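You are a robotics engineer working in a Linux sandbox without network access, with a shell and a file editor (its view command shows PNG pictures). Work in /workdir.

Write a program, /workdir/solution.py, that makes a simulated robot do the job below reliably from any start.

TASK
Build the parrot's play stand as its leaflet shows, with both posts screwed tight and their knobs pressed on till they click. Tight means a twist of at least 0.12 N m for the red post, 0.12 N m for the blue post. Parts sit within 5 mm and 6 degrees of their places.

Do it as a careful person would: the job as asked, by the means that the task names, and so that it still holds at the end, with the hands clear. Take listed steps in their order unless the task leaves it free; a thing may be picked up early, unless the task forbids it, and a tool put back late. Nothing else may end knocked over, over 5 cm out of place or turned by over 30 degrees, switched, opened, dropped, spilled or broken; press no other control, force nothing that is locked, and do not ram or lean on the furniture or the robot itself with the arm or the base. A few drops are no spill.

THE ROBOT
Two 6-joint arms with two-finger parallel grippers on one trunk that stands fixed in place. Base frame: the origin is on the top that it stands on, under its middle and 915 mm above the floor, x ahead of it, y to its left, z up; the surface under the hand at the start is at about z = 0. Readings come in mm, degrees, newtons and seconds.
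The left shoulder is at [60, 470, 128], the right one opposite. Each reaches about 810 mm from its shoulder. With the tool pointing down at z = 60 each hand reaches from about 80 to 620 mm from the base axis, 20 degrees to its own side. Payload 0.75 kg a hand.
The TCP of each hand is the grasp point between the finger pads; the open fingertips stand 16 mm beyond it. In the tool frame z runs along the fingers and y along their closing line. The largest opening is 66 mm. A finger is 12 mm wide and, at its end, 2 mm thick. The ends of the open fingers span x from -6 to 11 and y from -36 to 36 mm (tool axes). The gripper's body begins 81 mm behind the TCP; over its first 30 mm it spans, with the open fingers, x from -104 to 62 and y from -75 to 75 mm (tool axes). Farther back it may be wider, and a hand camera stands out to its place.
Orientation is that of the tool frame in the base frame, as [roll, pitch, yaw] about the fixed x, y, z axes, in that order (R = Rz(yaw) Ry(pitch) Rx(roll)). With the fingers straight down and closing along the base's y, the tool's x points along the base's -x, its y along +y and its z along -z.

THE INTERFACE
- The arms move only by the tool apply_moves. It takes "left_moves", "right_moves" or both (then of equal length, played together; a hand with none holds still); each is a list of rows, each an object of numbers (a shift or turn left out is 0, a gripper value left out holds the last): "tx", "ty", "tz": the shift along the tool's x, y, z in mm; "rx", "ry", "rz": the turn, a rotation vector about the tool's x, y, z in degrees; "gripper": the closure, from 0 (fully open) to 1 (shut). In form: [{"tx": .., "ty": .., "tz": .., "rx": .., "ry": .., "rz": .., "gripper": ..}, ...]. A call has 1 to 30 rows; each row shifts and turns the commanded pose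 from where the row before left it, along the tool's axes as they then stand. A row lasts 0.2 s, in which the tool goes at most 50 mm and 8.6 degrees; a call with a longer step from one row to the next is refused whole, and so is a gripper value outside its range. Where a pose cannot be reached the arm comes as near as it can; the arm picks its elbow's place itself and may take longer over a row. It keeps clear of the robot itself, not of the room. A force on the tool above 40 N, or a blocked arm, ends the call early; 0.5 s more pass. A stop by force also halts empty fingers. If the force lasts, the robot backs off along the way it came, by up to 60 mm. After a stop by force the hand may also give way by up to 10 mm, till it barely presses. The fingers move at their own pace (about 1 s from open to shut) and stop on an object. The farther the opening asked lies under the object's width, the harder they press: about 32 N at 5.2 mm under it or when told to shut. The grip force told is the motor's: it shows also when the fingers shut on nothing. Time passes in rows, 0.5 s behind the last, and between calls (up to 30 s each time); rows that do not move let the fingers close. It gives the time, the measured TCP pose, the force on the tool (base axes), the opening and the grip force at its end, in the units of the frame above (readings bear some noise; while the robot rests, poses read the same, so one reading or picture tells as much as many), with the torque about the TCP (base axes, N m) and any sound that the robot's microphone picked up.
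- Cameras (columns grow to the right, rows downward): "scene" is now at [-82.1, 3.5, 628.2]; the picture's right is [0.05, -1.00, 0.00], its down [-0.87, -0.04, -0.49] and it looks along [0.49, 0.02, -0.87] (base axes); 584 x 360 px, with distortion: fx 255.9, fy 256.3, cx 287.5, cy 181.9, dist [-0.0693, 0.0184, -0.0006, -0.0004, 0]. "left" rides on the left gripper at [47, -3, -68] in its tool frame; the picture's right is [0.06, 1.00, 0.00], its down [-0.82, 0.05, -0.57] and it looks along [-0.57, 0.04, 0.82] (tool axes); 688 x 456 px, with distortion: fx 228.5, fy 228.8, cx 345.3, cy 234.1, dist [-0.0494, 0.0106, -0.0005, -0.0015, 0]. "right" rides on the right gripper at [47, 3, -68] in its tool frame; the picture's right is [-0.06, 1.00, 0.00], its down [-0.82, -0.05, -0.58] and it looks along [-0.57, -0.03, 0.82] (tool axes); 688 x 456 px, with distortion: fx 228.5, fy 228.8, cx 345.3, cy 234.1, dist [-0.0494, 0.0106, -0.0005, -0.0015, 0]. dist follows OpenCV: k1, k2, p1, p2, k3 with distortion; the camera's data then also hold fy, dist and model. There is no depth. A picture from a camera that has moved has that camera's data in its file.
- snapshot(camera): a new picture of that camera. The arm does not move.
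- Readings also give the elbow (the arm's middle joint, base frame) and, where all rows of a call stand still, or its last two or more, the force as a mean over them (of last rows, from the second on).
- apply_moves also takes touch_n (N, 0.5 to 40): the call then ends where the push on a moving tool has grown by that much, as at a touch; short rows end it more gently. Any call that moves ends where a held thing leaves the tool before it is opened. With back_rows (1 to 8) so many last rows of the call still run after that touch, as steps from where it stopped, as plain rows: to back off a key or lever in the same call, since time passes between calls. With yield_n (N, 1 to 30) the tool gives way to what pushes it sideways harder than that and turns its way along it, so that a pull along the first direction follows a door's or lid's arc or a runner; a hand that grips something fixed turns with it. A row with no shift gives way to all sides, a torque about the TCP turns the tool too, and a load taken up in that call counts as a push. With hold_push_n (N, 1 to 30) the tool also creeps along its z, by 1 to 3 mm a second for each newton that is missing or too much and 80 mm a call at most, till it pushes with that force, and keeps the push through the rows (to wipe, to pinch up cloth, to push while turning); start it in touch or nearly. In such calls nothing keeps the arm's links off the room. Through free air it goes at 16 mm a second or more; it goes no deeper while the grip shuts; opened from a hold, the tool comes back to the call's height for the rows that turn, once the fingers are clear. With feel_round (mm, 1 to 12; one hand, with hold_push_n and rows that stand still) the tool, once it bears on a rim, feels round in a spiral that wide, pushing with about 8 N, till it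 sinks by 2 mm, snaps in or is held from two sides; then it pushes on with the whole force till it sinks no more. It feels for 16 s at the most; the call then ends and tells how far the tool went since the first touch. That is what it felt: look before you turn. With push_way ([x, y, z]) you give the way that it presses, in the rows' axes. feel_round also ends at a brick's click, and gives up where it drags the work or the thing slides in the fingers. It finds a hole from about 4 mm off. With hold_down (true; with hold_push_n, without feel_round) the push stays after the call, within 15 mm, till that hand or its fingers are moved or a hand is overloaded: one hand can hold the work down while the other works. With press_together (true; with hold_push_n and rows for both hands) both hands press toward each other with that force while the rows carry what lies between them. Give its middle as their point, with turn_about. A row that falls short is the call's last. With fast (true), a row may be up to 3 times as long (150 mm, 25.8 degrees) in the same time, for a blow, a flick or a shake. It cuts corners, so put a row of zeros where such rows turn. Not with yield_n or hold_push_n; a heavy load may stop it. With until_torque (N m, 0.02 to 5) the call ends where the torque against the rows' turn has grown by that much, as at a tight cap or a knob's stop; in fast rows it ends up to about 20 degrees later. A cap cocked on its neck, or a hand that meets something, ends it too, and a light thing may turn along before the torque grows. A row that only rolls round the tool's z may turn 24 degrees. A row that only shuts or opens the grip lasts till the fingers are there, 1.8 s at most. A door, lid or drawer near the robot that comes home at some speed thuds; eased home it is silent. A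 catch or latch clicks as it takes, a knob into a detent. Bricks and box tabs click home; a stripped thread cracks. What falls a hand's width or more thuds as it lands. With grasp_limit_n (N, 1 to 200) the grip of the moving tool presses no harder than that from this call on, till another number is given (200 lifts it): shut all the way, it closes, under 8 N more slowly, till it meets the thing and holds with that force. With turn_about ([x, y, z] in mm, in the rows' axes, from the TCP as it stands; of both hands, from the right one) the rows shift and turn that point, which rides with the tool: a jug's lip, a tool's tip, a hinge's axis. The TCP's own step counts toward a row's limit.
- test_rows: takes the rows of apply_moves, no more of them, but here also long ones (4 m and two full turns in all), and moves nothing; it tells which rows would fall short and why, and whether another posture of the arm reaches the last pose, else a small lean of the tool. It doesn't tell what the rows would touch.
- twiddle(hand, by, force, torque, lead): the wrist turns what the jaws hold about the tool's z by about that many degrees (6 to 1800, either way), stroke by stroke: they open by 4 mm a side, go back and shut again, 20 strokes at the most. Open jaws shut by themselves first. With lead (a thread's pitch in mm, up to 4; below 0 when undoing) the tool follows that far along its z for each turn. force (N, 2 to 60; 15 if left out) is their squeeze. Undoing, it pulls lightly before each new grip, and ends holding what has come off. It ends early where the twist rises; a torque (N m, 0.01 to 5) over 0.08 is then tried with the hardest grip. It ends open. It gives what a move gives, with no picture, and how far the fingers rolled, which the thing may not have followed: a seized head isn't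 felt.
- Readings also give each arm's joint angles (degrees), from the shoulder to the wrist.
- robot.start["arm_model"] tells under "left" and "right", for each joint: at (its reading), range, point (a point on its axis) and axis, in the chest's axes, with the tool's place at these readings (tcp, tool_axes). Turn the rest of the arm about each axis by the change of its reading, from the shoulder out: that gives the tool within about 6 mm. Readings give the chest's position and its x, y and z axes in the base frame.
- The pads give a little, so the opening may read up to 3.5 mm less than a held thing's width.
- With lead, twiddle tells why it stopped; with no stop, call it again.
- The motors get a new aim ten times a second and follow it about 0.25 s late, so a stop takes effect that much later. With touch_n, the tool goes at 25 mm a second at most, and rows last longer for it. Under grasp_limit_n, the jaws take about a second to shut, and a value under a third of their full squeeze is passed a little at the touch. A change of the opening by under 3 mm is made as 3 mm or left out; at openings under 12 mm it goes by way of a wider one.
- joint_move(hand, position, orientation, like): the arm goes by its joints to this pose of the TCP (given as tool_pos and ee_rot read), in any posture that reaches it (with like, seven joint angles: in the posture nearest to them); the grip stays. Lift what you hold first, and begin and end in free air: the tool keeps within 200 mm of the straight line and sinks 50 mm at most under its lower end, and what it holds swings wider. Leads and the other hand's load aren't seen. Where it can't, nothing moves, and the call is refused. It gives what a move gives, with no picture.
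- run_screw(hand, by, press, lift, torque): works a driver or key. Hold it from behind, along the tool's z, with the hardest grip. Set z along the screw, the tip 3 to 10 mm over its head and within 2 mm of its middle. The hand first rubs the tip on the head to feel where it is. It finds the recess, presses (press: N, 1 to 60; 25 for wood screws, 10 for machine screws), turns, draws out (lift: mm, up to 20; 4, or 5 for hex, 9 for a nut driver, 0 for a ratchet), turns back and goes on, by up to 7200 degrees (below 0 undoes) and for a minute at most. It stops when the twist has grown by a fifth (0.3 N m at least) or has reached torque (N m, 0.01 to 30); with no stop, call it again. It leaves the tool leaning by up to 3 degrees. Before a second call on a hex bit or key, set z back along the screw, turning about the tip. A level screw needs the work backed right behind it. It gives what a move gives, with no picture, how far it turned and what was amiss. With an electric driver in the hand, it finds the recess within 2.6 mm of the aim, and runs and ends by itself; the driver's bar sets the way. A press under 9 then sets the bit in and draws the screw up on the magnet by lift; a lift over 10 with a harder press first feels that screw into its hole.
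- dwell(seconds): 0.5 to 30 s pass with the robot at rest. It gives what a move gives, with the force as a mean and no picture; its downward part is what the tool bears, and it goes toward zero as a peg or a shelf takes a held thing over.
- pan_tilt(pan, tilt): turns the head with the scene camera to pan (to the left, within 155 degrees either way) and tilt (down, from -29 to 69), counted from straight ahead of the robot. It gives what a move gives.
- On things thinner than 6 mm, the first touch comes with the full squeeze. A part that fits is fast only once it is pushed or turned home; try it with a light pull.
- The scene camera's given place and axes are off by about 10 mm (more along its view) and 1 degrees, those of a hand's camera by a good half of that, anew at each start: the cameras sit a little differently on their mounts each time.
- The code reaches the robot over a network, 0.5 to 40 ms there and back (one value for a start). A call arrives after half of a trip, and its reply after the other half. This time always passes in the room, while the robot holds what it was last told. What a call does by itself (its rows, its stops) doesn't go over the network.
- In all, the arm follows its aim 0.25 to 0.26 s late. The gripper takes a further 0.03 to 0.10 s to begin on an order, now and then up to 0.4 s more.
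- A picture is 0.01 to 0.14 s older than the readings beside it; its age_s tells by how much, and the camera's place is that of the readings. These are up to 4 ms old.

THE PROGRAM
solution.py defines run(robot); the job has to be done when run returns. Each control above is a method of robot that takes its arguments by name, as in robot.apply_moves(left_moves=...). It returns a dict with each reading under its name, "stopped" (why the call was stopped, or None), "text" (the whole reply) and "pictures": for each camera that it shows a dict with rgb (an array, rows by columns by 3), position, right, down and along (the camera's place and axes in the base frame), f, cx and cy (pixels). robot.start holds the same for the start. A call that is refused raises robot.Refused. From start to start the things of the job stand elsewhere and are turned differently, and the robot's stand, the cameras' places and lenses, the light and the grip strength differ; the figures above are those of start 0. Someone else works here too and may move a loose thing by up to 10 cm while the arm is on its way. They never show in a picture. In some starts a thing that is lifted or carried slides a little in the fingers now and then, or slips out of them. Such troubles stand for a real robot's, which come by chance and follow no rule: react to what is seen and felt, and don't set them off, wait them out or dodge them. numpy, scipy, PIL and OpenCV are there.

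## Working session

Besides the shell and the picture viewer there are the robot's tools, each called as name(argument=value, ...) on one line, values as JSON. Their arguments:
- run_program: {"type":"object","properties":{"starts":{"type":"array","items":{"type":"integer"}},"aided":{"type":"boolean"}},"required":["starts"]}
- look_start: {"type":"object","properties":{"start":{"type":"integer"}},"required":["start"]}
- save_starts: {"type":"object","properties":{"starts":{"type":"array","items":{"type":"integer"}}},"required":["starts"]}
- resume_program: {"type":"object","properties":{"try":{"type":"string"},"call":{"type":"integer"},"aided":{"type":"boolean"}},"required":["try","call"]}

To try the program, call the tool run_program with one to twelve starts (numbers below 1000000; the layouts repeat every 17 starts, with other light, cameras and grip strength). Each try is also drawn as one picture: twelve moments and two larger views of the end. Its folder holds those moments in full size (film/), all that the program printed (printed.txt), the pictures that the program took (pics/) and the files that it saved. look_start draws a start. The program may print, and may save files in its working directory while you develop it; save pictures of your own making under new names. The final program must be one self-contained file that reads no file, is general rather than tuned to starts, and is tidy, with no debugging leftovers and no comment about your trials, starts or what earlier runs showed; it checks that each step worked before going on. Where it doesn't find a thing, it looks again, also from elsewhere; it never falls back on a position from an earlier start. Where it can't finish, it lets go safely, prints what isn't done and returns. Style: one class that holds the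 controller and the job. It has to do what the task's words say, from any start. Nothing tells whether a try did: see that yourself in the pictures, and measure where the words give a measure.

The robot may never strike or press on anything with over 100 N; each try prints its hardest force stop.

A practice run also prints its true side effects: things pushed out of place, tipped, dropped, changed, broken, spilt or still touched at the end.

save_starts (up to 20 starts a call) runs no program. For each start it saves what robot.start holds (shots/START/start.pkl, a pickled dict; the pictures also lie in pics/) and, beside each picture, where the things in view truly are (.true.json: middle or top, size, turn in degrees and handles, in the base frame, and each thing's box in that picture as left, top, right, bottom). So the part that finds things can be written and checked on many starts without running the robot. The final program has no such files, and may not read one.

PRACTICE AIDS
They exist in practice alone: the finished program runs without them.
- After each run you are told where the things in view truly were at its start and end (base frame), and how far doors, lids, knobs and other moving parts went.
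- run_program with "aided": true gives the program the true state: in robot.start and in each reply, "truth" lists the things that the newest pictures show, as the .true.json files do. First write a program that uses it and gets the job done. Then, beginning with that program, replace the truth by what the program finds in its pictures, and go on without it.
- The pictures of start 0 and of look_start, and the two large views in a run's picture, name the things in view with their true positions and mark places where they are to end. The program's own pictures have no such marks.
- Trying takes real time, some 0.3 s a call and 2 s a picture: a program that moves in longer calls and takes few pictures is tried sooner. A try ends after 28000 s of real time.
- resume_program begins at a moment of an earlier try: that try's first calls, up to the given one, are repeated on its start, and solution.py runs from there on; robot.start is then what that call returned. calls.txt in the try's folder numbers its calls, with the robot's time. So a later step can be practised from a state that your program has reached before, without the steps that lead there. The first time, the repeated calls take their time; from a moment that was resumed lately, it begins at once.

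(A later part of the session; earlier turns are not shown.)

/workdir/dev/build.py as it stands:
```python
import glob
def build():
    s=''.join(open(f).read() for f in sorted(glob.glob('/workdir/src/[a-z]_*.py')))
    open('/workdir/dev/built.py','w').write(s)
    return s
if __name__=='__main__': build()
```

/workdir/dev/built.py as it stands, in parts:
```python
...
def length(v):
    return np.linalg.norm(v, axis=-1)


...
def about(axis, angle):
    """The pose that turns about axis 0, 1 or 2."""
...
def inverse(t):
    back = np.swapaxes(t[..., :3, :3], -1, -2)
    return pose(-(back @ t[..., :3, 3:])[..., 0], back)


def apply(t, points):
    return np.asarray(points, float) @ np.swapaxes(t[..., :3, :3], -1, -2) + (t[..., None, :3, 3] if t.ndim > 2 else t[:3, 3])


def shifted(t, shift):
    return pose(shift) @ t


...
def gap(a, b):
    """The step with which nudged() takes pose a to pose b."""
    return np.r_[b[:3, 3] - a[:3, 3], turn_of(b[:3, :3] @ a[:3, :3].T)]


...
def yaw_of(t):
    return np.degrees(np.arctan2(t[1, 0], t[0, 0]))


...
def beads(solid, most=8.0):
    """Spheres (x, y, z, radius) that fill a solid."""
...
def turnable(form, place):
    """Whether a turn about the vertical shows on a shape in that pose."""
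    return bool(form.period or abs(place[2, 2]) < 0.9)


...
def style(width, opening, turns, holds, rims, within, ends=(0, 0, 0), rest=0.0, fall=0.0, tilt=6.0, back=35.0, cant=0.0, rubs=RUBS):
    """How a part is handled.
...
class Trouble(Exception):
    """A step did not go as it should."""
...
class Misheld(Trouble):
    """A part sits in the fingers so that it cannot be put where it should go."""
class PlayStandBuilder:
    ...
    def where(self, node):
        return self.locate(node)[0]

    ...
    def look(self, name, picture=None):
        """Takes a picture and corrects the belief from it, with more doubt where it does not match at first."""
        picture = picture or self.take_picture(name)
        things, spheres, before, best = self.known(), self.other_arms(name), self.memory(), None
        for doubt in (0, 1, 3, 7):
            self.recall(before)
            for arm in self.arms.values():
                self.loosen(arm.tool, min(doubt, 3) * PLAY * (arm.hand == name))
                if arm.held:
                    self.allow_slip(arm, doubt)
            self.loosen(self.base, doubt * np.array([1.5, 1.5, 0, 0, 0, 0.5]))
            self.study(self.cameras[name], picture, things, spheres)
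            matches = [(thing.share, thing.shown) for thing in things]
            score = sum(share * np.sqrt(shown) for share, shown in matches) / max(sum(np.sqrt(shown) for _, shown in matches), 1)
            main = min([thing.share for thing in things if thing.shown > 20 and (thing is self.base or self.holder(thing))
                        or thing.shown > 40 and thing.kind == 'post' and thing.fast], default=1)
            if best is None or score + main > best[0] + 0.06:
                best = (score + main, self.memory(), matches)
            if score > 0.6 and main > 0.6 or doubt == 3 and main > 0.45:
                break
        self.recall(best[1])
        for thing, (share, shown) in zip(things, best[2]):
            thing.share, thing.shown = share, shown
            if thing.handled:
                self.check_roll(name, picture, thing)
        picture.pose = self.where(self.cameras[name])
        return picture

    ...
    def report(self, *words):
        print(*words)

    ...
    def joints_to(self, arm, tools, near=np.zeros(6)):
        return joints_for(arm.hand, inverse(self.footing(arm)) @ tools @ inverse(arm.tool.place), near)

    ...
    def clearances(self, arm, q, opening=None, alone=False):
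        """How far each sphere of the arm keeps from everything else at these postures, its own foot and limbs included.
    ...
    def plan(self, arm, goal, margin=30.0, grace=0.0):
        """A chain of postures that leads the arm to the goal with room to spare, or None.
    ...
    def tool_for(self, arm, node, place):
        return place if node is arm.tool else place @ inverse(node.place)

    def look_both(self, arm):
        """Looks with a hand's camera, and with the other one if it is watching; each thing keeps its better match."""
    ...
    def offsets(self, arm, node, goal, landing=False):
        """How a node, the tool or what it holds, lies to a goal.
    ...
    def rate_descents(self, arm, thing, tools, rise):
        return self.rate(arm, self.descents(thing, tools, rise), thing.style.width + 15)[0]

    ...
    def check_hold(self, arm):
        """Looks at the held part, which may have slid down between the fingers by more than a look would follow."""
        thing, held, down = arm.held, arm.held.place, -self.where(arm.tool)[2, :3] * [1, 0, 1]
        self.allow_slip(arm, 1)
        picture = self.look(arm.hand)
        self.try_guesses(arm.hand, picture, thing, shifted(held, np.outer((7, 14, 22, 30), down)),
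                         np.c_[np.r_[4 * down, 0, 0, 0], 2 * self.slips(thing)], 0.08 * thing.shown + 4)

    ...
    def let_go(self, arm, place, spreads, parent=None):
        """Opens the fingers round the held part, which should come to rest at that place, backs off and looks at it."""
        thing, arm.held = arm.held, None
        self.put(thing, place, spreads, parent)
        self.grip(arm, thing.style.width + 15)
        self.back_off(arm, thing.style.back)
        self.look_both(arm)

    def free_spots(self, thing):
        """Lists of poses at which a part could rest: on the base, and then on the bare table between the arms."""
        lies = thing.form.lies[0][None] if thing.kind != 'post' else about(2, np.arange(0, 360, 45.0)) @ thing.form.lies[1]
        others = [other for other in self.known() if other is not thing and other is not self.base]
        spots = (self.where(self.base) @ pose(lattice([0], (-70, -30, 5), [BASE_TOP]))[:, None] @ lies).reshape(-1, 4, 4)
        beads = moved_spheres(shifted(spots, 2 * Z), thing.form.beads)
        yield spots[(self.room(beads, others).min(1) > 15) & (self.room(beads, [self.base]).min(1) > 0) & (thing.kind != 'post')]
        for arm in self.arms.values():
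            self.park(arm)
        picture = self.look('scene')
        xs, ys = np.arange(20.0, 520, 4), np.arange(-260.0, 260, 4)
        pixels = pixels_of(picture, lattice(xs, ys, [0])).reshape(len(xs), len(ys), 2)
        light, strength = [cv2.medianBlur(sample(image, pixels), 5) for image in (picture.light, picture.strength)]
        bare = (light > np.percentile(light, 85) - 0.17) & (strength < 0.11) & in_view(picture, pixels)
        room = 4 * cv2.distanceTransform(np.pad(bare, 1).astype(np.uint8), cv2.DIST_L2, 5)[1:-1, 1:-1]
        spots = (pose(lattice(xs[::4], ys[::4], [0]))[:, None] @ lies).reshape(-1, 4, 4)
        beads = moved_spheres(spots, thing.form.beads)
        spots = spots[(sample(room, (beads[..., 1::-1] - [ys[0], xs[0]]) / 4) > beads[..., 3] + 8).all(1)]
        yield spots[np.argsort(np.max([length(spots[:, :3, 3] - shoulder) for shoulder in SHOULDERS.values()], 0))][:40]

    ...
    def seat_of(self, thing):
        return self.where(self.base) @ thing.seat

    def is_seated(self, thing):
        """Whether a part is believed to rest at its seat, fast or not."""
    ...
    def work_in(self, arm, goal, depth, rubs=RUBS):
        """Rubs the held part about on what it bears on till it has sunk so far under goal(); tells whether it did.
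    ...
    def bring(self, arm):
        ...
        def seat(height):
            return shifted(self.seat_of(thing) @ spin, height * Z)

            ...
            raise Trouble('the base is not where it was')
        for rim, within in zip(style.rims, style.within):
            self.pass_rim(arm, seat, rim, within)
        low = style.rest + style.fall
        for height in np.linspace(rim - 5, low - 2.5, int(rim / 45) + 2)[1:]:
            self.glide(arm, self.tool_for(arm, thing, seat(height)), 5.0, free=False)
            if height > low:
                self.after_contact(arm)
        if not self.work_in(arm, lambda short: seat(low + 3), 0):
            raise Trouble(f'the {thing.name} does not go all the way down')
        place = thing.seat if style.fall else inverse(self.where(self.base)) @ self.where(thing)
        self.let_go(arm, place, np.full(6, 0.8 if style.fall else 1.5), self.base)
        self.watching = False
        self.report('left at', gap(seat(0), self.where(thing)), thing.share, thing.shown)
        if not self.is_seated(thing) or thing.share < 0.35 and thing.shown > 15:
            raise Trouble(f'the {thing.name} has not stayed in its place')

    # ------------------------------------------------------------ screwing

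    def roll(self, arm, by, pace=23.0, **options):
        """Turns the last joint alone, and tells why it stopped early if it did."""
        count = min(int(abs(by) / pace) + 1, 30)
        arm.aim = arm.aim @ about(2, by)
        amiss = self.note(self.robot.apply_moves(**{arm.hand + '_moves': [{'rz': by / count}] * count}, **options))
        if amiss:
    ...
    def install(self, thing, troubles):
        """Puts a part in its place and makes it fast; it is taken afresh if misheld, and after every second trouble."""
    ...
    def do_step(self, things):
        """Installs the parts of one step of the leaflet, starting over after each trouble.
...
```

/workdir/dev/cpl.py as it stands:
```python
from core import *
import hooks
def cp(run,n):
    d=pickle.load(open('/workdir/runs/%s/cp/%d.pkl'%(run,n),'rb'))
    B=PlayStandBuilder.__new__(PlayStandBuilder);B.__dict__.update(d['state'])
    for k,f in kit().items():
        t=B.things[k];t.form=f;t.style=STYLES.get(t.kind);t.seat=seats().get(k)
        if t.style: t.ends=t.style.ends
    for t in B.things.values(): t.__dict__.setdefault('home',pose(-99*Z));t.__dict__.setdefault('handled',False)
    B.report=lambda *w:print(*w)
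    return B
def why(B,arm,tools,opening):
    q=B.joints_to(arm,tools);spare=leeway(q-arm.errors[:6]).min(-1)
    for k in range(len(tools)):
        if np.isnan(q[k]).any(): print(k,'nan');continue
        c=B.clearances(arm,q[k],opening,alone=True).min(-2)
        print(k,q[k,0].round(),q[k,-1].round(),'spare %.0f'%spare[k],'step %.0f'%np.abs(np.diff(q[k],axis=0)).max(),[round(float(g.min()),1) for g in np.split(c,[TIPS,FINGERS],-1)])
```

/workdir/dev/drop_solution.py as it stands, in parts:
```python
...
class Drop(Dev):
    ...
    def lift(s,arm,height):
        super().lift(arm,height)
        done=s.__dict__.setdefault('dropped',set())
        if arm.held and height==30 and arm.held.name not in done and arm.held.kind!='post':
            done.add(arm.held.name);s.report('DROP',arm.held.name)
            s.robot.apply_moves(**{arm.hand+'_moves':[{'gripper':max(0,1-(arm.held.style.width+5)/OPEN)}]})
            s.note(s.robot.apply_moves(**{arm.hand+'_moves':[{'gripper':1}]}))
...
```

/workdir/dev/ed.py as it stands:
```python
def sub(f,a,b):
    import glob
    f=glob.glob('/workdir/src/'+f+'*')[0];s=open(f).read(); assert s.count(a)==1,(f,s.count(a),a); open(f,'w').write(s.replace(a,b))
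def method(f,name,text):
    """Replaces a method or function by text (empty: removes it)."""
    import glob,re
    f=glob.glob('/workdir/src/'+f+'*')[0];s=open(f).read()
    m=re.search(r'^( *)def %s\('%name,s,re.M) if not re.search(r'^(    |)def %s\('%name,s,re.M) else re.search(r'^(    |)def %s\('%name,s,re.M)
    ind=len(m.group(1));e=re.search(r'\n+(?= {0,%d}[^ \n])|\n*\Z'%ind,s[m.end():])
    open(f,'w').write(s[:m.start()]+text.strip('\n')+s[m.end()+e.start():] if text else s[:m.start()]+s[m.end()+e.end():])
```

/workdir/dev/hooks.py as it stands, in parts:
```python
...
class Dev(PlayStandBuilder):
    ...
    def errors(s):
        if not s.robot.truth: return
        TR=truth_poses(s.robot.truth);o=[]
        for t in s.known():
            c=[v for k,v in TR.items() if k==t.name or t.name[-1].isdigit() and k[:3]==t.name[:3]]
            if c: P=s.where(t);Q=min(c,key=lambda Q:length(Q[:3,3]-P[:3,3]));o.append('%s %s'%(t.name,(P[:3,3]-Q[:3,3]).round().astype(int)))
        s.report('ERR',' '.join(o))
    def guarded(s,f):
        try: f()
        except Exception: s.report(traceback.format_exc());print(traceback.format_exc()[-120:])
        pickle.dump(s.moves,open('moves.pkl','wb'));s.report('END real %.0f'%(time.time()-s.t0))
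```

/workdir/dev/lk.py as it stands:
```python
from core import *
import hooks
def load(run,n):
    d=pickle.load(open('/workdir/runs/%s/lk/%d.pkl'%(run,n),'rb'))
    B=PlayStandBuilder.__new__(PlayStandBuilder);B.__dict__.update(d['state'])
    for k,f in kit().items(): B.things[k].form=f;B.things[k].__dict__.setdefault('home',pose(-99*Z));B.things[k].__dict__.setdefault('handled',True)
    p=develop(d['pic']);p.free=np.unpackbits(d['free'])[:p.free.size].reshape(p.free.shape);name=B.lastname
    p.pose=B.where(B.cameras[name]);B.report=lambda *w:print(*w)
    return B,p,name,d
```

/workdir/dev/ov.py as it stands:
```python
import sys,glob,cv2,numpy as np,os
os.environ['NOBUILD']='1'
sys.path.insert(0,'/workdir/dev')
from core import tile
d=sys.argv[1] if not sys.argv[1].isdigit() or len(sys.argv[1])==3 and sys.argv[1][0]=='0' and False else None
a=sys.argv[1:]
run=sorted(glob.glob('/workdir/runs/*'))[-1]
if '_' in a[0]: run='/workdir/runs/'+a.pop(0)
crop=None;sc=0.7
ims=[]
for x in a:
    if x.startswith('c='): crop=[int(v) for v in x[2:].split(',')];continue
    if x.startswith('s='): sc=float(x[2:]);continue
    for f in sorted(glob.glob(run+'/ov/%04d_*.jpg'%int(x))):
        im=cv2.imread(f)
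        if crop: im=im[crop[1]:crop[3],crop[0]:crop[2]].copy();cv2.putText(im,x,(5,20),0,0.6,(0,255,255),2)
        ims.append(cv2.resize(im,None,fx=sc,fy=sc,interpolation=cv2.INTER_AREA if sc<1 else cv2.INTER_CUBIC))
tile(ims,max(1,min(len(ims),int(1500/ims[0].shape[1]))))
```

```bash
cd /workdir; n=$(grep "DONE green ring" runs/069_start118/out.txt | awk '{print $1}'); awk -v n=$n '$1>=n' runs/069_start118/out.txt | cut -c1-200 | head -130
```

```text
 292   402   look left [-0.09 -0.06  0.34 -0.06  0.01  0.02] bb:88/151 rp:66/54 bp:74/88 s2:0/36
 292   402 left at [  0.43   0.27   0.08   0.07   0.86 -45.  ] 0.74 49.59
 292   402 CHECKPOINT DONE green ring real 561
 293   402   look scene [ 0.08  0.15  0.03 -0.01  0.01 -0.  ] bb:84/177 rp:78/44 bp:61/20 yr:62/24
 293   402 scene bb:84/177 rk:100/17 bk:100/17 pp:90/98 s1:82/29 s2:0/0 r1:96/27 r2:95/19 r3:100/3 r4:97/22 c1:81/41 c2:75/41
 293   402 way perch 4.08 left [-28.11   0.    17.81]
 296   419   look scene [ 0.07  0.07  0.02 -0.    0.01 -0.  ] bb:81/272 rp:81/44 bp:79/45 yr:63/24 gr:50/23
 296   419 scene bb:81/272 rk:100/17 bk:100/17 pp:87/93 s1:86/58 s2:90/64 r1:95/41 r2:98/39 r3:95/39 r4:98/40 c1:86/41 c2:77/41
 297   419   look left [ 0.09  0.27 -0.81  0.22  0.12  0.19] bb:93/238 rp:93/29 yr:91/49
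 297   419 left bb:93/238 rk:74/39 bk:87/41 pp:95/138 s1:0/0 s2:0/0 r1:0/0 r2:0/0 r3:0/0 r4:0/0 c1:89/41 c2:0/0
 299   421   look left [0.33 0.23 0.03 0.03 0.07 0.1 ] bb:78/78 yr:59/29
 299   421 at hand 0.92 145.06
 299   421   miss [-0.74 -0.1  -0.75 -0.1  -0.04  0.2  -0.09] 0.76
 301   423   look left [ 0.29  0.01  0.04  0.   -0.02  0.07] bb:60/35
 301   423   miss [ 0.34  2.2   0.38  2.2  -0.33 -0.07 -0.27] 2.24
 303   424   look left [-0.2   0.43  0.22 -0.14 -0.06 -0.02] bb:86/36
 303   424   miss [ 0.5   1.9   0.62  1.92 -0.75 -0.05  0.14] 2.02
 305   426   look left [-0.08 -0.17  0.13 -0.07 -0.02 -0.  ] bb:80/36
 305   426   miss [ 0.23 -1.38  0.3  -1.36 -1.94  0.01  0.71] 1.4
 306   427 gripped perch 16.3 22.6
 308   428   look left [ 0.29 -0.71  0.58  0.03 -0.09 -0.08] bb:74/130 yr:62/23 pp:85/98
 308   428 in hand [ 0.07 -0.49  0.44  1.74 -0.14 -0.97]
 310   434   roll left 0.59 0.66 98.7
 310   434   look left [-0.3  -1.49  0.49  0.3   0.13  0.27] bb:93/123 pp:65/98
 310   434 slid [-0.09  0.11  0.37 -0.22 -0.11  0.03] 0.66 98.7
 310   434 CHECKPOINT hover real 616
 313   441   roll left 0.62 0.65 98.66
 313   441   look left [-0.02  0.1   0.26  0.06  0.05 -0.05] bb:94/123 pp:64/98
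 314   441   look right [-0.31 -1.11 -0.47 -0.17  0.01  0.29] bb:80/277 rp:90/74 bp:96/71 yr:75/48 gr:72/47 pp:72/79
 314   441   aim [-6.06 -8.19 -5.37 -8.16  0.46 -0.37 12.82] 10.19
 316   443   roll left 0.41 0.72 98.28
 316   443   look left [ 0.06 -0.32  0.13 -0.13 -0.01  0.03] bb:93/130 pp:72/98
 317   443   look right [-0.02 -0.04 -0.12 -0.04  0.02  0.  ] bb:81/277 rp:90/74 bp:96/71 yr:72/48 gr:76/47 pp:70/79
 317   443   aim [-0.47  0.07 -0.55  0.08  0.39  0.05  3.57] 0.55
 319   445   roll left 0.1 0.7 99.19
 319   445   look left [ 0.02  0.13 -0.01  0.07 -0.01 -0.02] bb:93/132 pp:69/99
 320   445   look right [ 0.04  0.12  0.1   0.04 -0.01  0.  ] bb:81/277 rp:87/73 bp:97/70 yr:80/48 gr:77/47 pp:93/79
 320   445 rim [-0.26 -1.16  0.16 -1.16 -0.03  0.15 -0.82] -0.75
 322   450   roll left 0.17 0.72 100.09
 322   450   look left [ 0.14 -0.02 -0.07  0.   -0.02  0.01] bb:93/133 pp:71/100
 323   450   look right [-0.13 -0.1   0.14  0.   -0.   -0.01] bb:81/277 rp:90/73 bp:96/70 yr:73/48 gr:78/47 pp:97/78
 323   450 rim [ 0.15 -2.1   0.01 -2.1   0.   -0.12 -1.44] -1.43
 325   454   roll left 0.73 0.71 100.81
 325   454   look left [-0.29 -0.13  0.31  0.01  0.05 -0.06] bb:91/136 pp:70/100
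 326   454   look right [ 0.04  0.23  0.05  0.13 -0.04  0.04] bb:81/278 rp:89/72 bp:95/69 yr:71/49 gr:83/47 pp:87/82
 326   454 rim [ 0.69 -2.17  0.51 -2.15 -0.82  0.23 -4.92] -3.37
 328   457   roll left 0.87 0.71 89.26
 328   457   look left [ 0.27 -0.26 -0.19 -0.06  0.01  0.03] bb:95/143 pp:71/89
 329   457   look right [ 0.24  0.01 -0.19 -0.05 -0.03 -0.06] bb:80/279 rp:88/64 bp:98/63 yr:70/49 gr:82/47 pp:85/109
 329   457 rim [ 0.07  0.86 -0.13  0.87 -0.6  -0.48  3.52] 4.63
 331   462   roll left 0.63 0.72 89.04
 331   462   look left [ 0.   -0.05 -0.04  0.03  0.04 -0.04] bb:93/143 pp:71/89
 332   462   roll right 0.57 0.83 111.86
 332   462   look right [-0.01 -0.1   0.18  0.04 -0.02 -0.04] bb:78/279 rp:93/65 bp:97/63 yr:80/49 gr:86/47 pp:83/111
 332   462 rim [ 0.23  1.19 -0.27  1.2  -0.15 -0.53  1.39] 1.65
 334   467   roll left 0.21 0.75 89.91
 334   467   look left [-0.01 -0.08 -0.06 -0.02  0.01 -0.  ] bb:95/143 pp:74/89
 335   467   look right [-0.01  0.02 -0.09 -0.02  0.01 -0.  ] bb:79/279 rp:92/65 bp:99/62 yr:79/49 gr:85/47 pp:91/114
 335   467 rim [ 0.    1.2  -0.14  1.2  -0.18 -0.03  0.37] 0.71
 337   471   roll left 0.2 0.74 89.7
 337   471   look left [ 0.13  0.04 -0.12  0.04 -0.03 -0.01] bb:94/141 pp:73/89
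 338   471   look right [-0.01  0.03 -0.12 -0.08  0.    0.07] bb:80/279 rp:92/65 bp:100/62 yr:80/49 gr:83/47 pp:93/114
 338   471 rim [-0.09  1.26 -0.18  1.27 -0.14 -0.24  0.16] 0.42
 338   471 TROUBLE the perch does not go all the way down
 338   471 CHECKPOINT trouble real 688
 339   471    TRUTH yellow chew ring [336.  20.  34.] -90.0 0
 340   474    TRUTH play stand base [292. -53.  18.] -74.0 0
 340   474    TRUTH yellow chew ring [331.  71.  34.] -74.0 0
 340   474    TRUTH green chew ring [ 392. -136.   34.] 159.0 0
 340   474    TRUTH red post [331.  71. 115.] -6.0 0
 340   474    TRUTH blue post [ 391. -137.  115.] 177.0 0
 342   481   look right [ 0.09 -1.43 -0.92  0.02 -0.    0.28] bb:85/362 rp:86/73 yr:70/31 gr:74/37
 344   486   roll left 11.64 0.58 80.13
 344   486   look left [-0.68 -0.7   2.66  0.31  0.02  0.22] bb:85/54 pp:57/80
 344   486 slid [ 3.28  0.49  4.28 -1.39 11.04 -0.02] 0.58 80.13
 344   486 TROUBLE the perch cannot be put there as it is held
 344   486 CHECKPOINT trouble real 709
 348   495   look right [ 0.16  0.44 -0.12 -0.11 -0.03  0.09] bb:78/385 rp:90/75 bp:100/33 yr:64/30 gr:82/42 pp:77/74
 350   498   look scene [ 0.07 -0.01 -0.    0.    0.    0.  ] bb:85/264 rp:85/45 bp:78/44 yr:69/25 gr:50/22
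 350   498 TROUBLE the left arm finds no clear way
 350   498 CHECKPOINT trouble real 722
 353   503   look right [ 0.15 -0.24 -0.8  -0.15 -0.08  0.25] bb:81/385 rp:89/75 bp:98/32 yr:77/30 gr:77/42 pp:81/76
 353   503 TROUBLE the perch cannot be put there as it is held
 353   503 CHECKPOINT trouble real 727
 356   505   look right [ 0.14 -0.07 -0.07  0.11  0.01  0.03] bb:80/385 rp:91/74 bp:98/32 yr:69/30 gr:89/42 pp:82/74
 358   509   look scene [ 0.07 -0.01 -0.01  0.    0.    0.  ] bb:84/264 rp:85/45 bp:78/44 yr:66/25 gr:50/22
 358   509 TROUBLE the left arm finds no clear way
 358   509 CHECKPOINT trouble real 734
 361   513   look right [ 0.06 -0.2  -0.53 -0.12 -0.03  0.19] bb:80/386 rp:87/74 bp:98/34 yr:74/30 gr:82/42 pp:77/75
 361   513 TROUBLE the perch cannot be put there as it is held
 361   513 CHECKPOINT trouble real 739
 364   516   look right [ 0.11 -0.17  0.25  0.06 -0.1   0.02] bb:81/384 rp:90/75 bp:97/29 yr:71/30 gr:89/42 pp:80/74
 366   519   look scene [ 0.05 -0.01  0.    0.    0.    0.  ] bb:84/264 rp:85/45 bp:77/44 yr:67/25 gr:52/22
 366   519 TROUBLE the left arm finds no clear way
 366   519 CHECKPOINT trouble real 748
 369   524   look right [ 0.27 -0.4  -0.41 -0.17 -0.14  0.2 ] bb:78/386 rp:90/75 bp:100/35 yr:71/30 gr:90/42 pp:82/75
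 369   524 TROUBLE the perch cannot be put there as it is held
 369   524 CHECKPOINT trouble real 753
 372   528   look scene [ 0.05  0.02 -0.   -0.    0.    0.  ] bb:84/264 rp:85/45 bp:78/44 yr:68/25 gr:51/22
 372   528 END real 758
```

```bash
cd /workdir; python3 dev/ov.py 069_start118 s=0.7 337 338 344 348; ls runs/069_start118/film; sed -n 335,345p runs/069_start118/calls.txt | cut -c1-200
```

```text
00_0s.png
01_31s.png
02_57s.png
03_95s.png
04_134s.png
05_160s.png
06_227s.png
07_284s.png
08_373s.png
09_493s.png
10_509s.png
11_528s.png
335 467.3 s snapshot
336 471.4 s apply_moves
337 471.4 s snapshot
338 471.9 s snapshot
339 473.9 s apply_moves
340 478.2 s apply_moves
341 481.2 s apply_moves
342 481.2 s snapshot
343 486.3 s apply_moves
344 486.3 s snapshot
345 489.1 s apply_moves
```

View /workdir/dev/c.png

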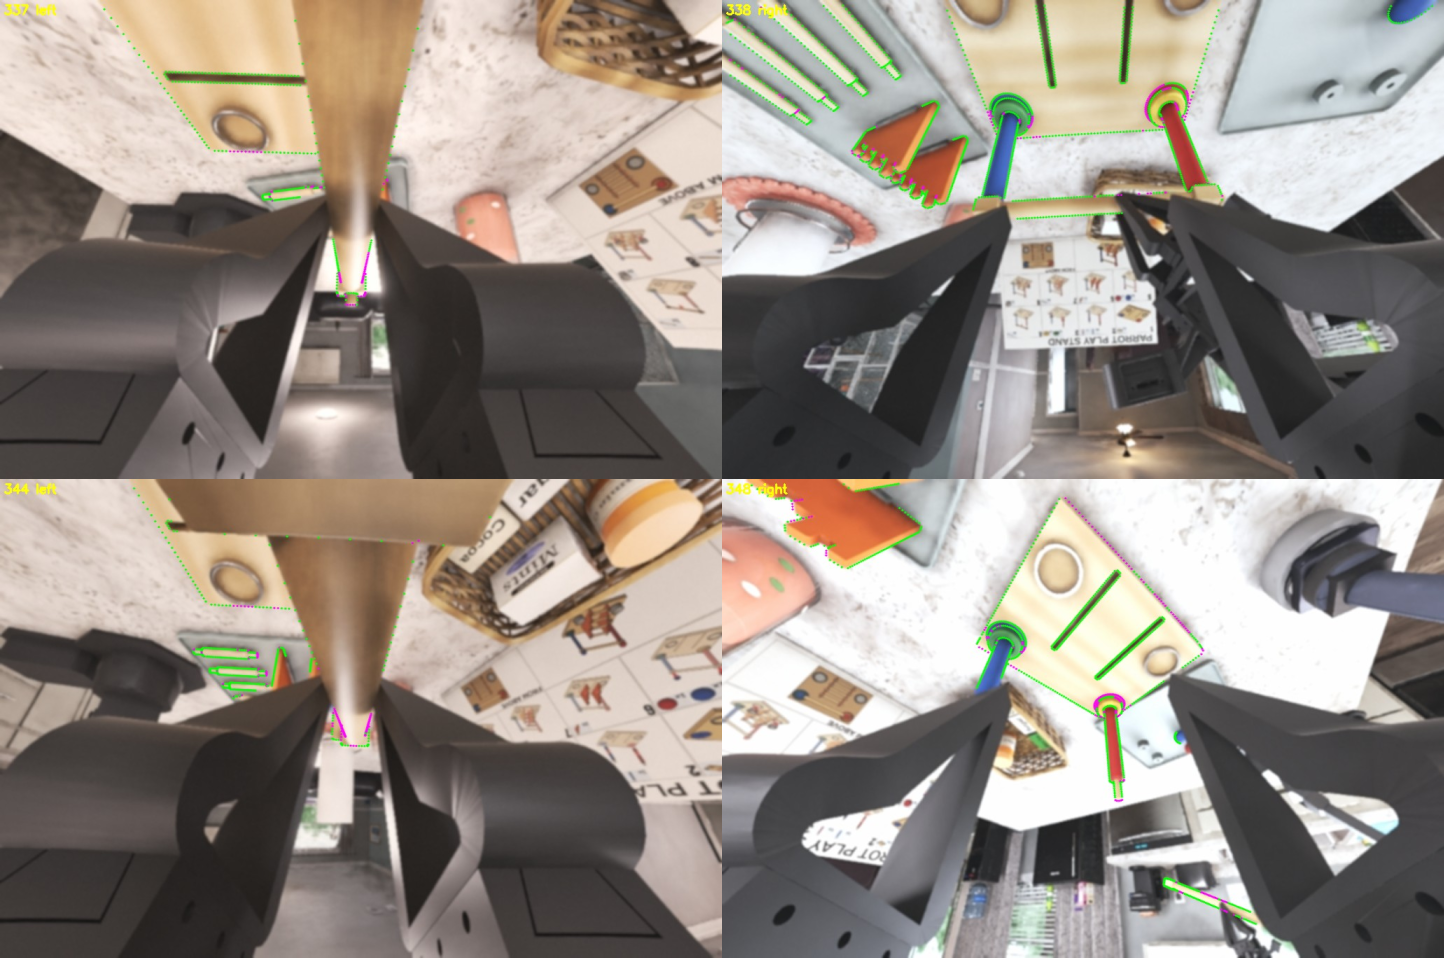

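```bash
cd /workdir; grep -h "TROUBLE" runs/0[4-6]*/out.txt | sed 's/^ *[0-9]* *[0-9]* //' | sed 's/[0-9]//g' | cut -c1-80 | sort | uniq -c | sort -rn | head -30; echo; for f in runs/06[3-9]*/out.txt; do awk -v f=$f '/way perch/{on=1} on&&/ rim /{last=$0} on&&/left at/{print f, last; on=0}' $f; done | cut -c1-140; cat > dev/t13.py <<'EOF'
import sys; sys.path.insert(0,'dev')
from cpl import *
from lk import load
B=cp('069_start118',350);arm=B.arms['left'];t=arm.held
print(t.place.round(2));print(B.where(B.base)[:3,3],yaw_of(B.where(B.base)))
B2,p,name,d=load('069_start118',350)
B.park=lambda *a,**k:0;B.look=lambda n:p
for spots in B.free_spots(t):
    print(len(spots),spots[:5,:3,3])
    if len(spots):
        ends=(spots[:,None]@t.style.turns).reshape(-1,4,4)
        for fall in (0,7,33): print(fall,B.rate_descents(arm,t,B.tool_for(arm,t,shifted(ends,fall*Z)),25).min())
place,tool=arm.taken
tool = shifted(tool, apply(place, t.form.middle) - apply(tool @ t.place, t.form.middle))
dip = apply(place, t.form.beads[:, :3])[:, 2].min() - apply(tool @ t.place, t.form.beads[:, :3])[:, 2].min()
q=B.joints_to(arm,shifted(tool,(30+dip)*Z));c=B.clearances(arm,q);print(dip,q.round(),c.min(),c.argmin(),len(c),FINGERS)
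print([B.plan(arm,q,*a) is not None for a in ((),(30,150),(12,150))])
EOF
python3 dev/t13.py
```

```text
     11 TROUBLE the left arm finds no clear way
      7 TROUBLE the right arm cannot reach
      7 TROUBLE the perch has slipped out of the fingers
      5 TROUBLE no hand can take the red post to its place
      4 TROUBLE the side  does not go in
      4 TROUBLE the perch cannot be put there as it is held
      4 TROUBLE the cup  cannot be put there as it is held
      4 TROUBLE the blue post cannot be put there as it is held
      4 TROUBLE no hand can take the perch to its place
      3 TROUBLE the red post has slipped out of the fingers
      3 TROUBLE the perch is not where it was
      3 TROUBLE the perch does not lie as it seemed
      3 TROUBLE no hand can turn the red post
      3 TROUBLE a part has been moved
      2 TROUBLE there is no room to put the blue post down
      2 TROUBLE the right arm finds no clear way
      2 TROUBLE the red post is nowhere to be seen
      2 TROUBLE the red knob cannot be put there as it is held
      2 TROUBLE the left hand does not get where it should
      2 TROUBLE the left arm cannot reach
      2 TROUBLE the cup  is not where it was
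      2 TROUBLE a pose is out of reach
      1 TROUBLE there is no room to put the side  down
      1 TROUBLE there is no room to put the red post down
      1 TROUBLE the side  cannot be put there as it is held
      1 TROUBLE the rung  does not go all the way down
      1 TROUBLE the right hand does not get where it should
      1 TROUBLE the red post has slid back to where it was
      1 TROUBLE the perch has turned too far in the fingers
      1 TROUBLE the perch does not go in

runs/063_start100/out.txt  309   424 rim [ 0.29 -0.26  0.16 -0.27  0.27 -0.11 -2.63] -2.13
runs/063_start101/out.txt  319   449 rim [ 1.86  0.38  0.84  0.41  0.14 -0.35 -2.9 ] -2.63
runs/063_start102/out.txt  372   507 rim [ 0.65  0.43  0.66  0.37  0.03 -0.   -2.24] -2.23
runs/063_start90/out.txt  306   441 rim [ 1.24  0.23 -0.2   0.22  0.63 -0.02 -3.2 ] -2.01
runs/063_start91/out.txt  313   424 rim [ 1.33  0.45  0.56  0.44  0.43  0.03 -3.71] -2.91
runs/063_start92/out.txt  306   399 rim [ 0.32  0.    0.46  0.    0.25 -0.12 -2.79] -2.33
runs/063_start93/out.txt  311   420 rim [ 0.34 -0.83 -0.27 -0.8   0.34  0.11 -3.06] -2.42
runs/063_start94/out.txt  313   429 rim [ 0.89 -0.28 -0.35 -0.31  0.68 -0.41 -3.91] -2.63
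runs/063_start95/out.txt  319   427 rim [-0.67 -0.26 -0.19 -0.24  0.04 -0.26 -2.65] -2.59
runs/063_start98/out.txt  300   413 rim [ 0.97 -1.02  0.79 -1.02  0.39 -0.53 -3.73] -2.98
runs/063_start99/out.txt  300   425 rim [ 0.36  0.21  0.1   0.21  0.27 -0.12 -2.93] -2.43
runs/064_start96/out.txt  329   455 rim [ 0.79 -0.11 -0.5  -0.1  -0.36  0.   -3.03] -2.35
runs/066_start96/out.txt  392   571 rim [ 0.61 -0.44  0.94 -0.44 -0.01 -0.28 -2.72] -2.69
runs/067_start103/out.txt  309   440 rim [-0.04 -0.99 -0.53 -0.98 -0.42 -0.16 -3.1 ] -2.3
runs/067_start104/out.txt  315   427 rim [-0.44  0.19 -0.03  0.19 -0.11 -0.6  -2.73] -2.54
runs/067_start105/out.txt  351   561 rim [ 0.36 -0.41  0.18 -0.41 -0.21 -0.17 -3.05] -2.64
runs/067_start106/out.txt  316   405 rim [-0.26  0.57 -0.24  0.68  0.28 -0.01 -2.4 ] -2.36
runs/067_start107/out.txt  321   458 rim [ 0.27  0.67  0.09  0.68  0.08  0.05 -2.57] -2.43
runs/067_start108/out.txt  306   432 rim [ 0.49  0.39 -0.44  0.41  0.61 -0.08 -3.44] -2.29
runs/067_start109/out.txt  317   422 rim [ 0.91  0.77  0.29  0.77  0.27 -0.08 -3.1 ] -2.6
runs/067_start110/out.txt  334   473 rim [ 0.21  0.17  0.88  0.16 -0.31  0.12 -2.46] -1.86
runs/067_start111/out.txt  324   448 rim [ 0.96  0.37  0.15  0.38 -0.11 -0.25 -3.09] -2.88
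runs/067_start112/out.txt  364   517 rim [ 0.33 -0.17 -0.24 -0.17  0.33 -0.03 -3.28] -2.65
runs/067_start113/out.txt  304   424 rim [ 0.61 -0.65 -0.08 -0.66  0.32 -0.29 -2.73] -2.13
runs/067_start114/out.txt  412   643 rim [ 0.68 -0.07  0.67 -0.05 -0.18 -0.09 -2.95] -2.82
runs/069_start105/out.txt  330   475 rim [ 0.37  1.49  0.23  1.49 -0.24 -1.08 -2.1 ] -1.61
runs/069_start110/out.txt  326   454 rim [ 0.79 -0.34  0.8  -0.33 -0.38 -0.13 -3.08] -2.38
runs/069_start115/out.txt  302   419 rim [ 1.33 -0.62  0.9  -0.63 -0.42 -0.62 -2.48] -1.66
runs/069_start116/out.txt  356   479 rim [ 0.2   0.52  0.92  0.5   0.33 -0.43 -2.91] -2.27
runs/069_start117/out.txt  347   495 rim [ 0.73 -1.3   0.52 -1.3  -0.33  0.01 -2.16] -1.54
runs/069_start119/out.txt  316   453 rim [ 0.07  0.34  0.01  1.03  0.57  0.08 -2.27] -2.22
[[-0.7   0.02 -0.71 -8.6 ]
 [ 0.02  1.    0.02  0.16]
 [ 0.71 -0.   -0.7  34.36]
 [ 0.    0.    0.    1.  ]]
[288.24 -52.69   0.04] -74.28277408416758
1 [[293.05 -51.36  26.04]]
0 inf
7 inf
33 inf
0 []
19.050615152698168 [-43.  28.  86. -27.  90. 137.] -6.545441242477892 34 180 28
[False, False, False]
```

View /workdir/runs/069_start118/film/10_509s.png

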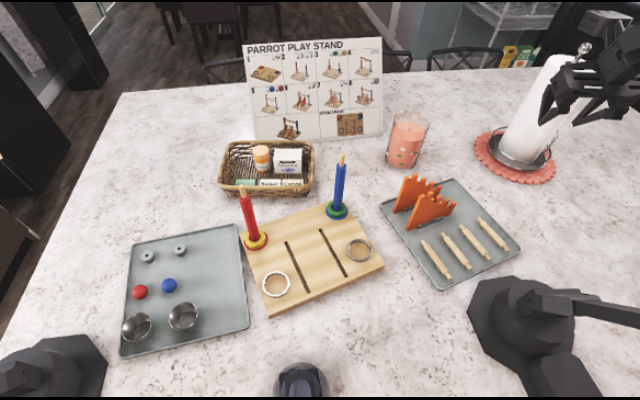

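```bash
cd /workdir; cp -r src src_069; python3 - <<'EOF'
import sys; sys.path.insert(0,'dev')
from ed import *
sub('i',"""        if not self.work_in(arm, lambda short: seat(low + 3), 0):
            raise Trouble(f'the {thing.name} does not go all the way down')
        place = thing.seat if style.fall else inverse(self.where(self.base)) @ self.where(thing)
        self.let_go(arm, place, np.full(6, 0.8 if style.fall else 1.5), self.base)
        self.watching = False
        self.report('left at', gap(seat(0), self.where(thing)), thing.share, thing.shown)
        if not self.is_seated(thing) or thing.share < 0.35 and thing.shown > 15:
            raise Trouble(f'the {thing.name} has not stayed in its place')""",
"""        self.work_in(arm, lambda short: seat(low + 3), 0)
        self.leave_seated(arm)

    def leave_seated(self, arm):
        \"\"\"Lets go of a part at its seat.  One that binds when it is well in is left to settle: a pull would drag the stand.\"\"\"
        thing, style = arm.held, arm.held.style
        height = self.offsets(arm, thing, self.seat_of(thing)).highest
        short = max(height - style.rest - style.fall - 3, 0)
        if short and height > min(style.rims[-1] - 7, 24):
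            raise Trouble(f'the {thing.name} does not go all the way down')
        place = thing.seat if style.fall else shifted(inverse(self.where(self.base)) @ self.where(thing), -short / 2 * Z)
        self.let_go(arm, place, (0.8 if style.fall else 1.5) + short / 2 * np.eye(6)[2], self.base)
        self.watching = False
        self.report('left at', gap(self.seat_of(thing), self.where(thing)), thing.share, thing.shown)
        if not self.is_seated(thing) or thing.share < 0.35 and thing.shown > 15:
            raise Trouble(f'the {thing.name} has not stayed in its place')""")
sub('j',"""        if arm.held:
            now = self.offsets(arm, arm.held, self.seat_of(arm.held))
            over_seat = length(gap(self.seat_of(arm.held), self.where(arm.held))[:2]) < 15
            self.lift(arm, max(25 * (clearance < 12), over_seat * (arm.held.style.rise - now.height)))
        elif""","""        if arm.held:
            for attempt in range(3):
                over_seat = length(gap(self.seat_of(arm.held), self.where(arm.held))[:2]) < 15
                short = over_seat * (arm.held.style.rise - self.offsets(arm, arm.held, self.seat_of(arm.held)).lowest)
                if short < 9 and (attempt or clearance > 12):
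                    break
                self.lift(arm, max(short, 25))
                self.check_hold(arm)
        elif""")
sub('i',"""        lies = thing.form.lies[0][None] if thing.kind != 'post' else about(2, np.arange(0, 360, 45.0)) @ thing.form.lies[1]
""","""        lie = thing.form.lies[thing.kind == 'post']
        lies = about(2, np.arange(0, (thing.form.period or 360) if turnable(thing.form, lie) else 1, 45.0)) @ lie
""")
EOF
python3 dev/build.py; python3 dev/t13.py; cat dev/drop_solution.py
```

```text
[[-0.7   0.02 -0.71 -8.6 ]
 [ 0.02  1.    0.02  0.16]
 [ 0.71 -0.   -0.7  34.36]
 [ 0.    0.    0.    1.  ]]
[288.24 -52.69   0.04] -74.28277408416758
6 [[220.86 -71.67  26.01]
 [220.86 -71.67  26.01]
 [220.86 -71.67  26.01]
 [259.36 -60.84  26.03]
 [293.05 -51.36  26.04]]
0 4.503435917876638
7 2.7542868178323934
33 2.5956791553738454
34 [[ 84.  -4.   0.]
 [100.  -4.   0.]
 [ 84.  12.   0.]
 [ 84. -20.   0.]
 [100. -20.   0.]]
0 3.4435559488852947
7 1.3925719312946838
33 0.9398501945760231
19.050615152698168 [-43.  28.  86. -27.  90. 137.] -6.545441242477892 34 180 28
[False, False, False]
import sys; sys.path.insert(0,'/workdir/dev')
from hooks import *
class Drop(Dev):
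    """Emulates a slip-out at the first lift of each part."""
    def lift(s,arm,height):
        super().lift(arm,height)
        done=s.__dict__.setdefault('dropped',set())
        if arm.held and height==30 and arm.held.name not in done and arm.held.kind!='post':
            done.add(arm.held.name);s.report('DROP',arm.held.name)
            s.robot.apply_moves(**{arm.hand+'_moves':[{'gripper':max(0,1-(arm.held.style.width+5)/OPEN)}]})
            s.note(s.robot.apply_moves(**{arm.hand+'_moves':[{'gripper':1}]}))
def run(robot):
    B=Drop(robot);B.limit=1700;B.most_troubles=30
    B.guarded(B.run)
```

```bash
cd /workdir; cat > solution.py <<'EOF'
import sys; sys.path.insert(0,'/workdir/dev')
from hooks import *
def run(robot):
    B=Dev(robot,'/workdir/runs/069_start118/cp/338.pkl');B.limit=400;B.most_troubles=4
    def go():
        B.look_both(B.arms['left']);B.report('now',B.offsets(B.arms['left'],B.things['perch'],B.seat_of(B.things['perch'])).highest)
        B.leave_seated(B.arms['left']);B.errors()
    B.guarded(go)
EOF
```

```text
(no output)
```

resume_program(try="069_start118", call=338, aided=true)

```text
start 118: the program ran to its end; ended at 475 s after 6 calls; force stops 0; side effects: none; picture: runs/070_start118/film.png
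truly, at the start (base frame, mm): play stand base middle [267.0, -90.0, 18.0], turned -90.0 degrees; ladder side middle [339.0, -372.0, 72.0], turned 15.0 degrees; ladder side middle [397.0, -356.0, 72.0], turned 15.0 degrees; ladder rung middle [228.0, -345.0, 12.0], turned -75.0 degrees; ladder rung middle [244.0, -403.0, 12.0], turned -75.0 degrees; ladder rung middle [259.0, -461.0, 12.0], turned -75.0 degrees; ladder rung middle [274.0, -519.0, 12.0], turned -75.0 degrees; treat cup middle [154.0, 306.0, 22.0], turned -83.0 degrees; treat cup middle [165.0, 217.0, 22.0], turned -83.0 degrees; yellow chew ring middle [408.0, -477.0, 13.0], turned -75.0 degrees; green chew ring middle [251.0, 192.0, 13.0], turned -83.0 degrees; perch middle [264.0, 131.0, 14.0], turned 7.0 degrees; red post middle [326.0, 327.0, 111.0], turned -83.0 degrees; red knob middle [237.0, 327.0, 18.0], turned -83.0 degrees; blue post middle [335.0, 253.0, 111.0], turned -83.0 degrees; blue knob middle [245.0, 265.0, 18.0], turned -83.0 degrees
truly, at the end (base frame, mm): play stand base middle [264.0, -89.0, 18.0], turned -90.0 degrees; ladder side middle [339.0, -372.0, 72.0], turned 15.0 degrees; ladder side middle [397.0, -356.0, 72.0], turned 15.0 degrees; ladder rung middle [228.0, -345.0, 12.0], turned -75.0 degrees; ladder rung middle [244.0, -403.0, 12.0], turned -75.0 degrees; ladder rung middle [259.0, -461.0, 12.0], turned -75.0 degrees; ladder rung middle [274.0, -519.0, 12.0], turned -75.0 degrees; treat cup middle [154.0, 306.0, 22.0], turned -83.0 degrees; treat cup middle [165.0, 217.0, 22.0], turned -83.0 degrees; yellow chew ring middle [336.0, 18.0, 34.0], turned -91.0 degrees; green chew ring middle [335.0, -196.0, 34.0], turned 143.0 degrees; perch middle [335.0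, -89.0, 195.0], turned 90.0 degrees; red post middle [336.0, 19.0, 115.0], turned -22.0 degrees; red knob middle [237.0, 327.0, 18.0], turned -83.0 degrees; blue post middle [335.0, -197.0, 115.0], turned 160.0 degrees; blue knob middle [245.0, 265.0, 18.0], turned -83.0 degrees
```

```bash
cd /workdir; cat runs/070_start118/out.txt | cut -c1-260; python3 - <<'EOF'
import pickle
for n in (326,329,335,338):
    d=pickle.load(open('/workdir/runs/069_start118/lk/%d.pkl'%n,'rb')) if 0 else None
import sys; sys.path.insert(0,'dev')
from lk import *
for n in (314,317,320,323,326,329,332,335,338):
    B,p,name,d=load('069_start118',n)
    print(n,[(t['name'],t['centre'],t['yaw'],t['tilt']) for t in d['truth'] if t['name'] in('perch','play stand base','red post','blue post')])
EOF
```

```text
 339   472   roll left 0.26 0.68 89.75
 339   472   look left [ 0.08  0.   -0.02  0.    0.   -0.01] bb:95/141 pp:68/89
 340   472   look right [-0.04  0.04 -0.06 -0.01 -0.01  0.  ] bb:80/279 rp:93/64 bp:100/62 yr:82/49 gr:87/47 pp:93/114
 340   472 now 3.37
 343   475   look left [-0.06 -0.38  0.58  0.01 -0.03  0.04] bb:91/170 pp:68/138
 344   475   look right [-0.09  0.05 -0.09 -0.01 -0.01 -0.  ] bb:80/279 rp:95/63 bp:98/61 yr:82/49 gr:87/47 pp:84/135
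 344   475 left at [ 0.02  0.03  0.71  0.19 -0.3   0.08] 0.85 135.32
 344   475 ERR base [-5  1  0] red post [-3  0 -1] blue post [-5  0 -1] red knob [-1  1  0] blue knob [-2  1  0] yellow ring [-3  0  0] green ring [-4 -1  0] perch [-4  0  1] side 1 [-6 -1  0] side 2 [-6  0  0] rung 1 [-6  1  0] rung 2 [-7  0  0] rung 3 [-7 -1
 344   475 END real 8
314 [('play stand base', [263.0, -90.0, 18.0], -91.0, 0), ('perch', [327.0, -95.0, 239.0], 90.0, 1), ('red post', [336.0, 17.0, 115.0], -23.0, 0), ('blue post', [334.0, -199.0, 115.0], 160.0, 0)]
317 [('play stand base', [263.0, -90.0, 18.0], -91.0, 0), ('perch', [333.0, -88.0, 230.0], 89.0, 1), ('red post', [336.0, 17.0, 115.0], -23.0, 0), ('blue post', [334.0, -199.0, 115.0], 160.0, 0)]
320 [('play stand base', [263.0, -90.0, 18.0], -91.0, 0), ('perch', [334.0, -89.0, 226.0], 90.0, 0), ('red post', [336.0, 17.0, 115.0], -23.0, 0), ('blue post', [334.0, -199.0, 115.0], 160.0, 0)]
323 [('play stand base', [263.0, -90.0, 18.0], -91.0, 0), ('perch', [334.0, -90.0, 225.0], 89.0, 0), ('red post', [336.0, 17.0, 115.0], -23.0, 0), ('blue post', [334.0, -199.0, 115.0], 160.0, 0)]
326 [('play stand base', [264.0, -89.0, 18.0], -90.0, 0), ('perch', [335.0, -89.0, 222.0], 90.0, 1), ('red post', [336.0, 18.0, 115.0], -23.0, 0), ('blue post', [335.0, -198.0, 115.0], 160.0, 0)]
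329 [('play stand base', [264.0, -89.0, 18.0], -90.0, 0), ('perch', [335.0, -89.0, 202.0], 90.0, 1), ('red post', [336.0, 18.0, 115.0], -23.0, 0), ('blue post', [335.0, -198.0, 115.0], 160.0, 0)]
332 [('play stand base', [264.0, -89.0, 18.0], -90.0, 0), ('perch', [335.0, -88.0, 200.0], 90.0, 0), ('red post', [336.0, 19.0, 115.0], -22.0, 0), ('blue post', [335.0, -197.0, 115.0], 160.0, 0)]
335 [('play stand base', [264.0, -89.0, 18.0], -90.0, 0), ('perch', [335.0, -88.0, 199.0], 90.0, 0), ('red post', [336.0, 19.0, 115.0], -22.0, 0), ('blue post', [335.0, -197.0, 115.0], 160.0, 0)]
338 [('play stand base', [264.0, -89.0, 18.0], -90.0, 0), ('perch', [335.0, -88.0, 198.0], 90.0, 0), ('red post', [336.0, 19.0, 115.0], -22.0, 0), ('blue post', [335.0, -197.0, 115.0], 160.0, 0)]
```

```bash
cd /workdir; cat > solution.py <<'EOF'
import sys; sys.path.insert(0,'/workdir/dev')
from hooks import *
def run(robot):
    n=338 if robot.start['clock']<480 else 350
    B=Dev(robot,'/workdir/runs/069_start118/cp/%d.pkl'%n);B.limit=600;B.most_troubles=6
    B.things['perch'].handled=True
    def go():
        t=B.things['perch']
        try: B.install(t,[Trouble('x')] if n==338 else [Misheld('x')])
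        except Trouble as e:
            B.report('TROUBLE',e);print(e)
            try: B.install(t,[Trouble('x'),e])
            except Trouble as e: B.report('TROUBLE',e);print(e);B.do_step([t])
        B.errors()
    B.guarded(go)
EOF
```

```text
(no output)
```

resume_program(try="069_start118", call=338, aided=true)

```text
start 118: the program ran to its end; ended at 511 s after 35 calls; force stops 0; side effects: none; picture: runs/071_start118/film.png
truly, at the start (base frame, mm): play stand base middle [267.0, -90.0, 18.0], turned -90.0 degrees; ladder side middle [339.0, -372.0, 72.0], turned 15.0 degrees; ladder side middle [397.0, -356.0, 72.0], turned 15.0 degrees; ladder rung middle [228.0, -345.0, 12.0], turned -75.0 degrees; ladder rung middle [244.0, -403.0, 12.0], turned -75.0 degrees; ladder rung middle [259.0, -461.0, 12.0], turned -75.0 degrees; ladder rung middle [274.0, -519.0, 12.0], turned -75.0 degrees; treat cup middle [154.0, 306.0, 22.0], turned -83.0 degrees; treat cup middle [165.0, 217.0, 22.0], turned -83.0 degrees; yellow chew ring middle [408.0, -477.0, 13.0], turned -75.0 degrees; green chew ring middle [251.0, 192.0, 13.0], turned -83.0 degrees; perch middle [264.0, 131.0, 14.0], turned 7.0 degrees; red post middle [326.0, 327.0, 111.0], turned -83.0 degrees; red knob middle [237.0, 327.0, 18.0], turned -83.0 degrees; blue post middle [335.0, 253.0, 111.0], turned -83.0 degrees; blue knob middle [245.0, 265.0, 18.0], turned -83.0 degrees
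truly, at the end (base frame, mm): play stand base middle [264.0, -89.0, 18.0], turned -90.0 degrees; ladder side middle [339.0, -372.0, 72.0], turned 15.0 degrees; ladder side middle [397.0, -356.0, 72.0], turned 15.0 degrees; ladder rung middle [228.0, -345.0, 12.0], turned -75.0 degrees; ladder rung middle [244.0, -403.0, 12.0], turned -75.0 degrees; ladder rung middle [259.0, -461.0, 12.0], turned -75.0 degrees; ladder rung middle [274.0, -519.0, 12.0], turned -75.0 degrees; treat cup middle [154.0, 306.0, 22.0], turned -83.0 degrees; treat cup middle [165.0, 217.0, 22.0], turned -83.0 degrees; yellow chew ring middle [336.0, 19.0, 34.0], turned -91.0 degrees; green chew ring middle [336.0, -196.0, 34.0], turned 143.0 degrees; perch middle [336.0, -89.0, 195.0], turned 90.0 degrees; red post middle [336.0, 19.0, 115.0], turned -22.0 degrees; red knob middle [237.0, 327.0, 18.0], turned -83.0 degrees; blue post middle [336.0, -197.0, 115.0], turned 161.0 degrees; blue knob middle [245.0, 265.0, 18.0], turned -83.0 degrees
```

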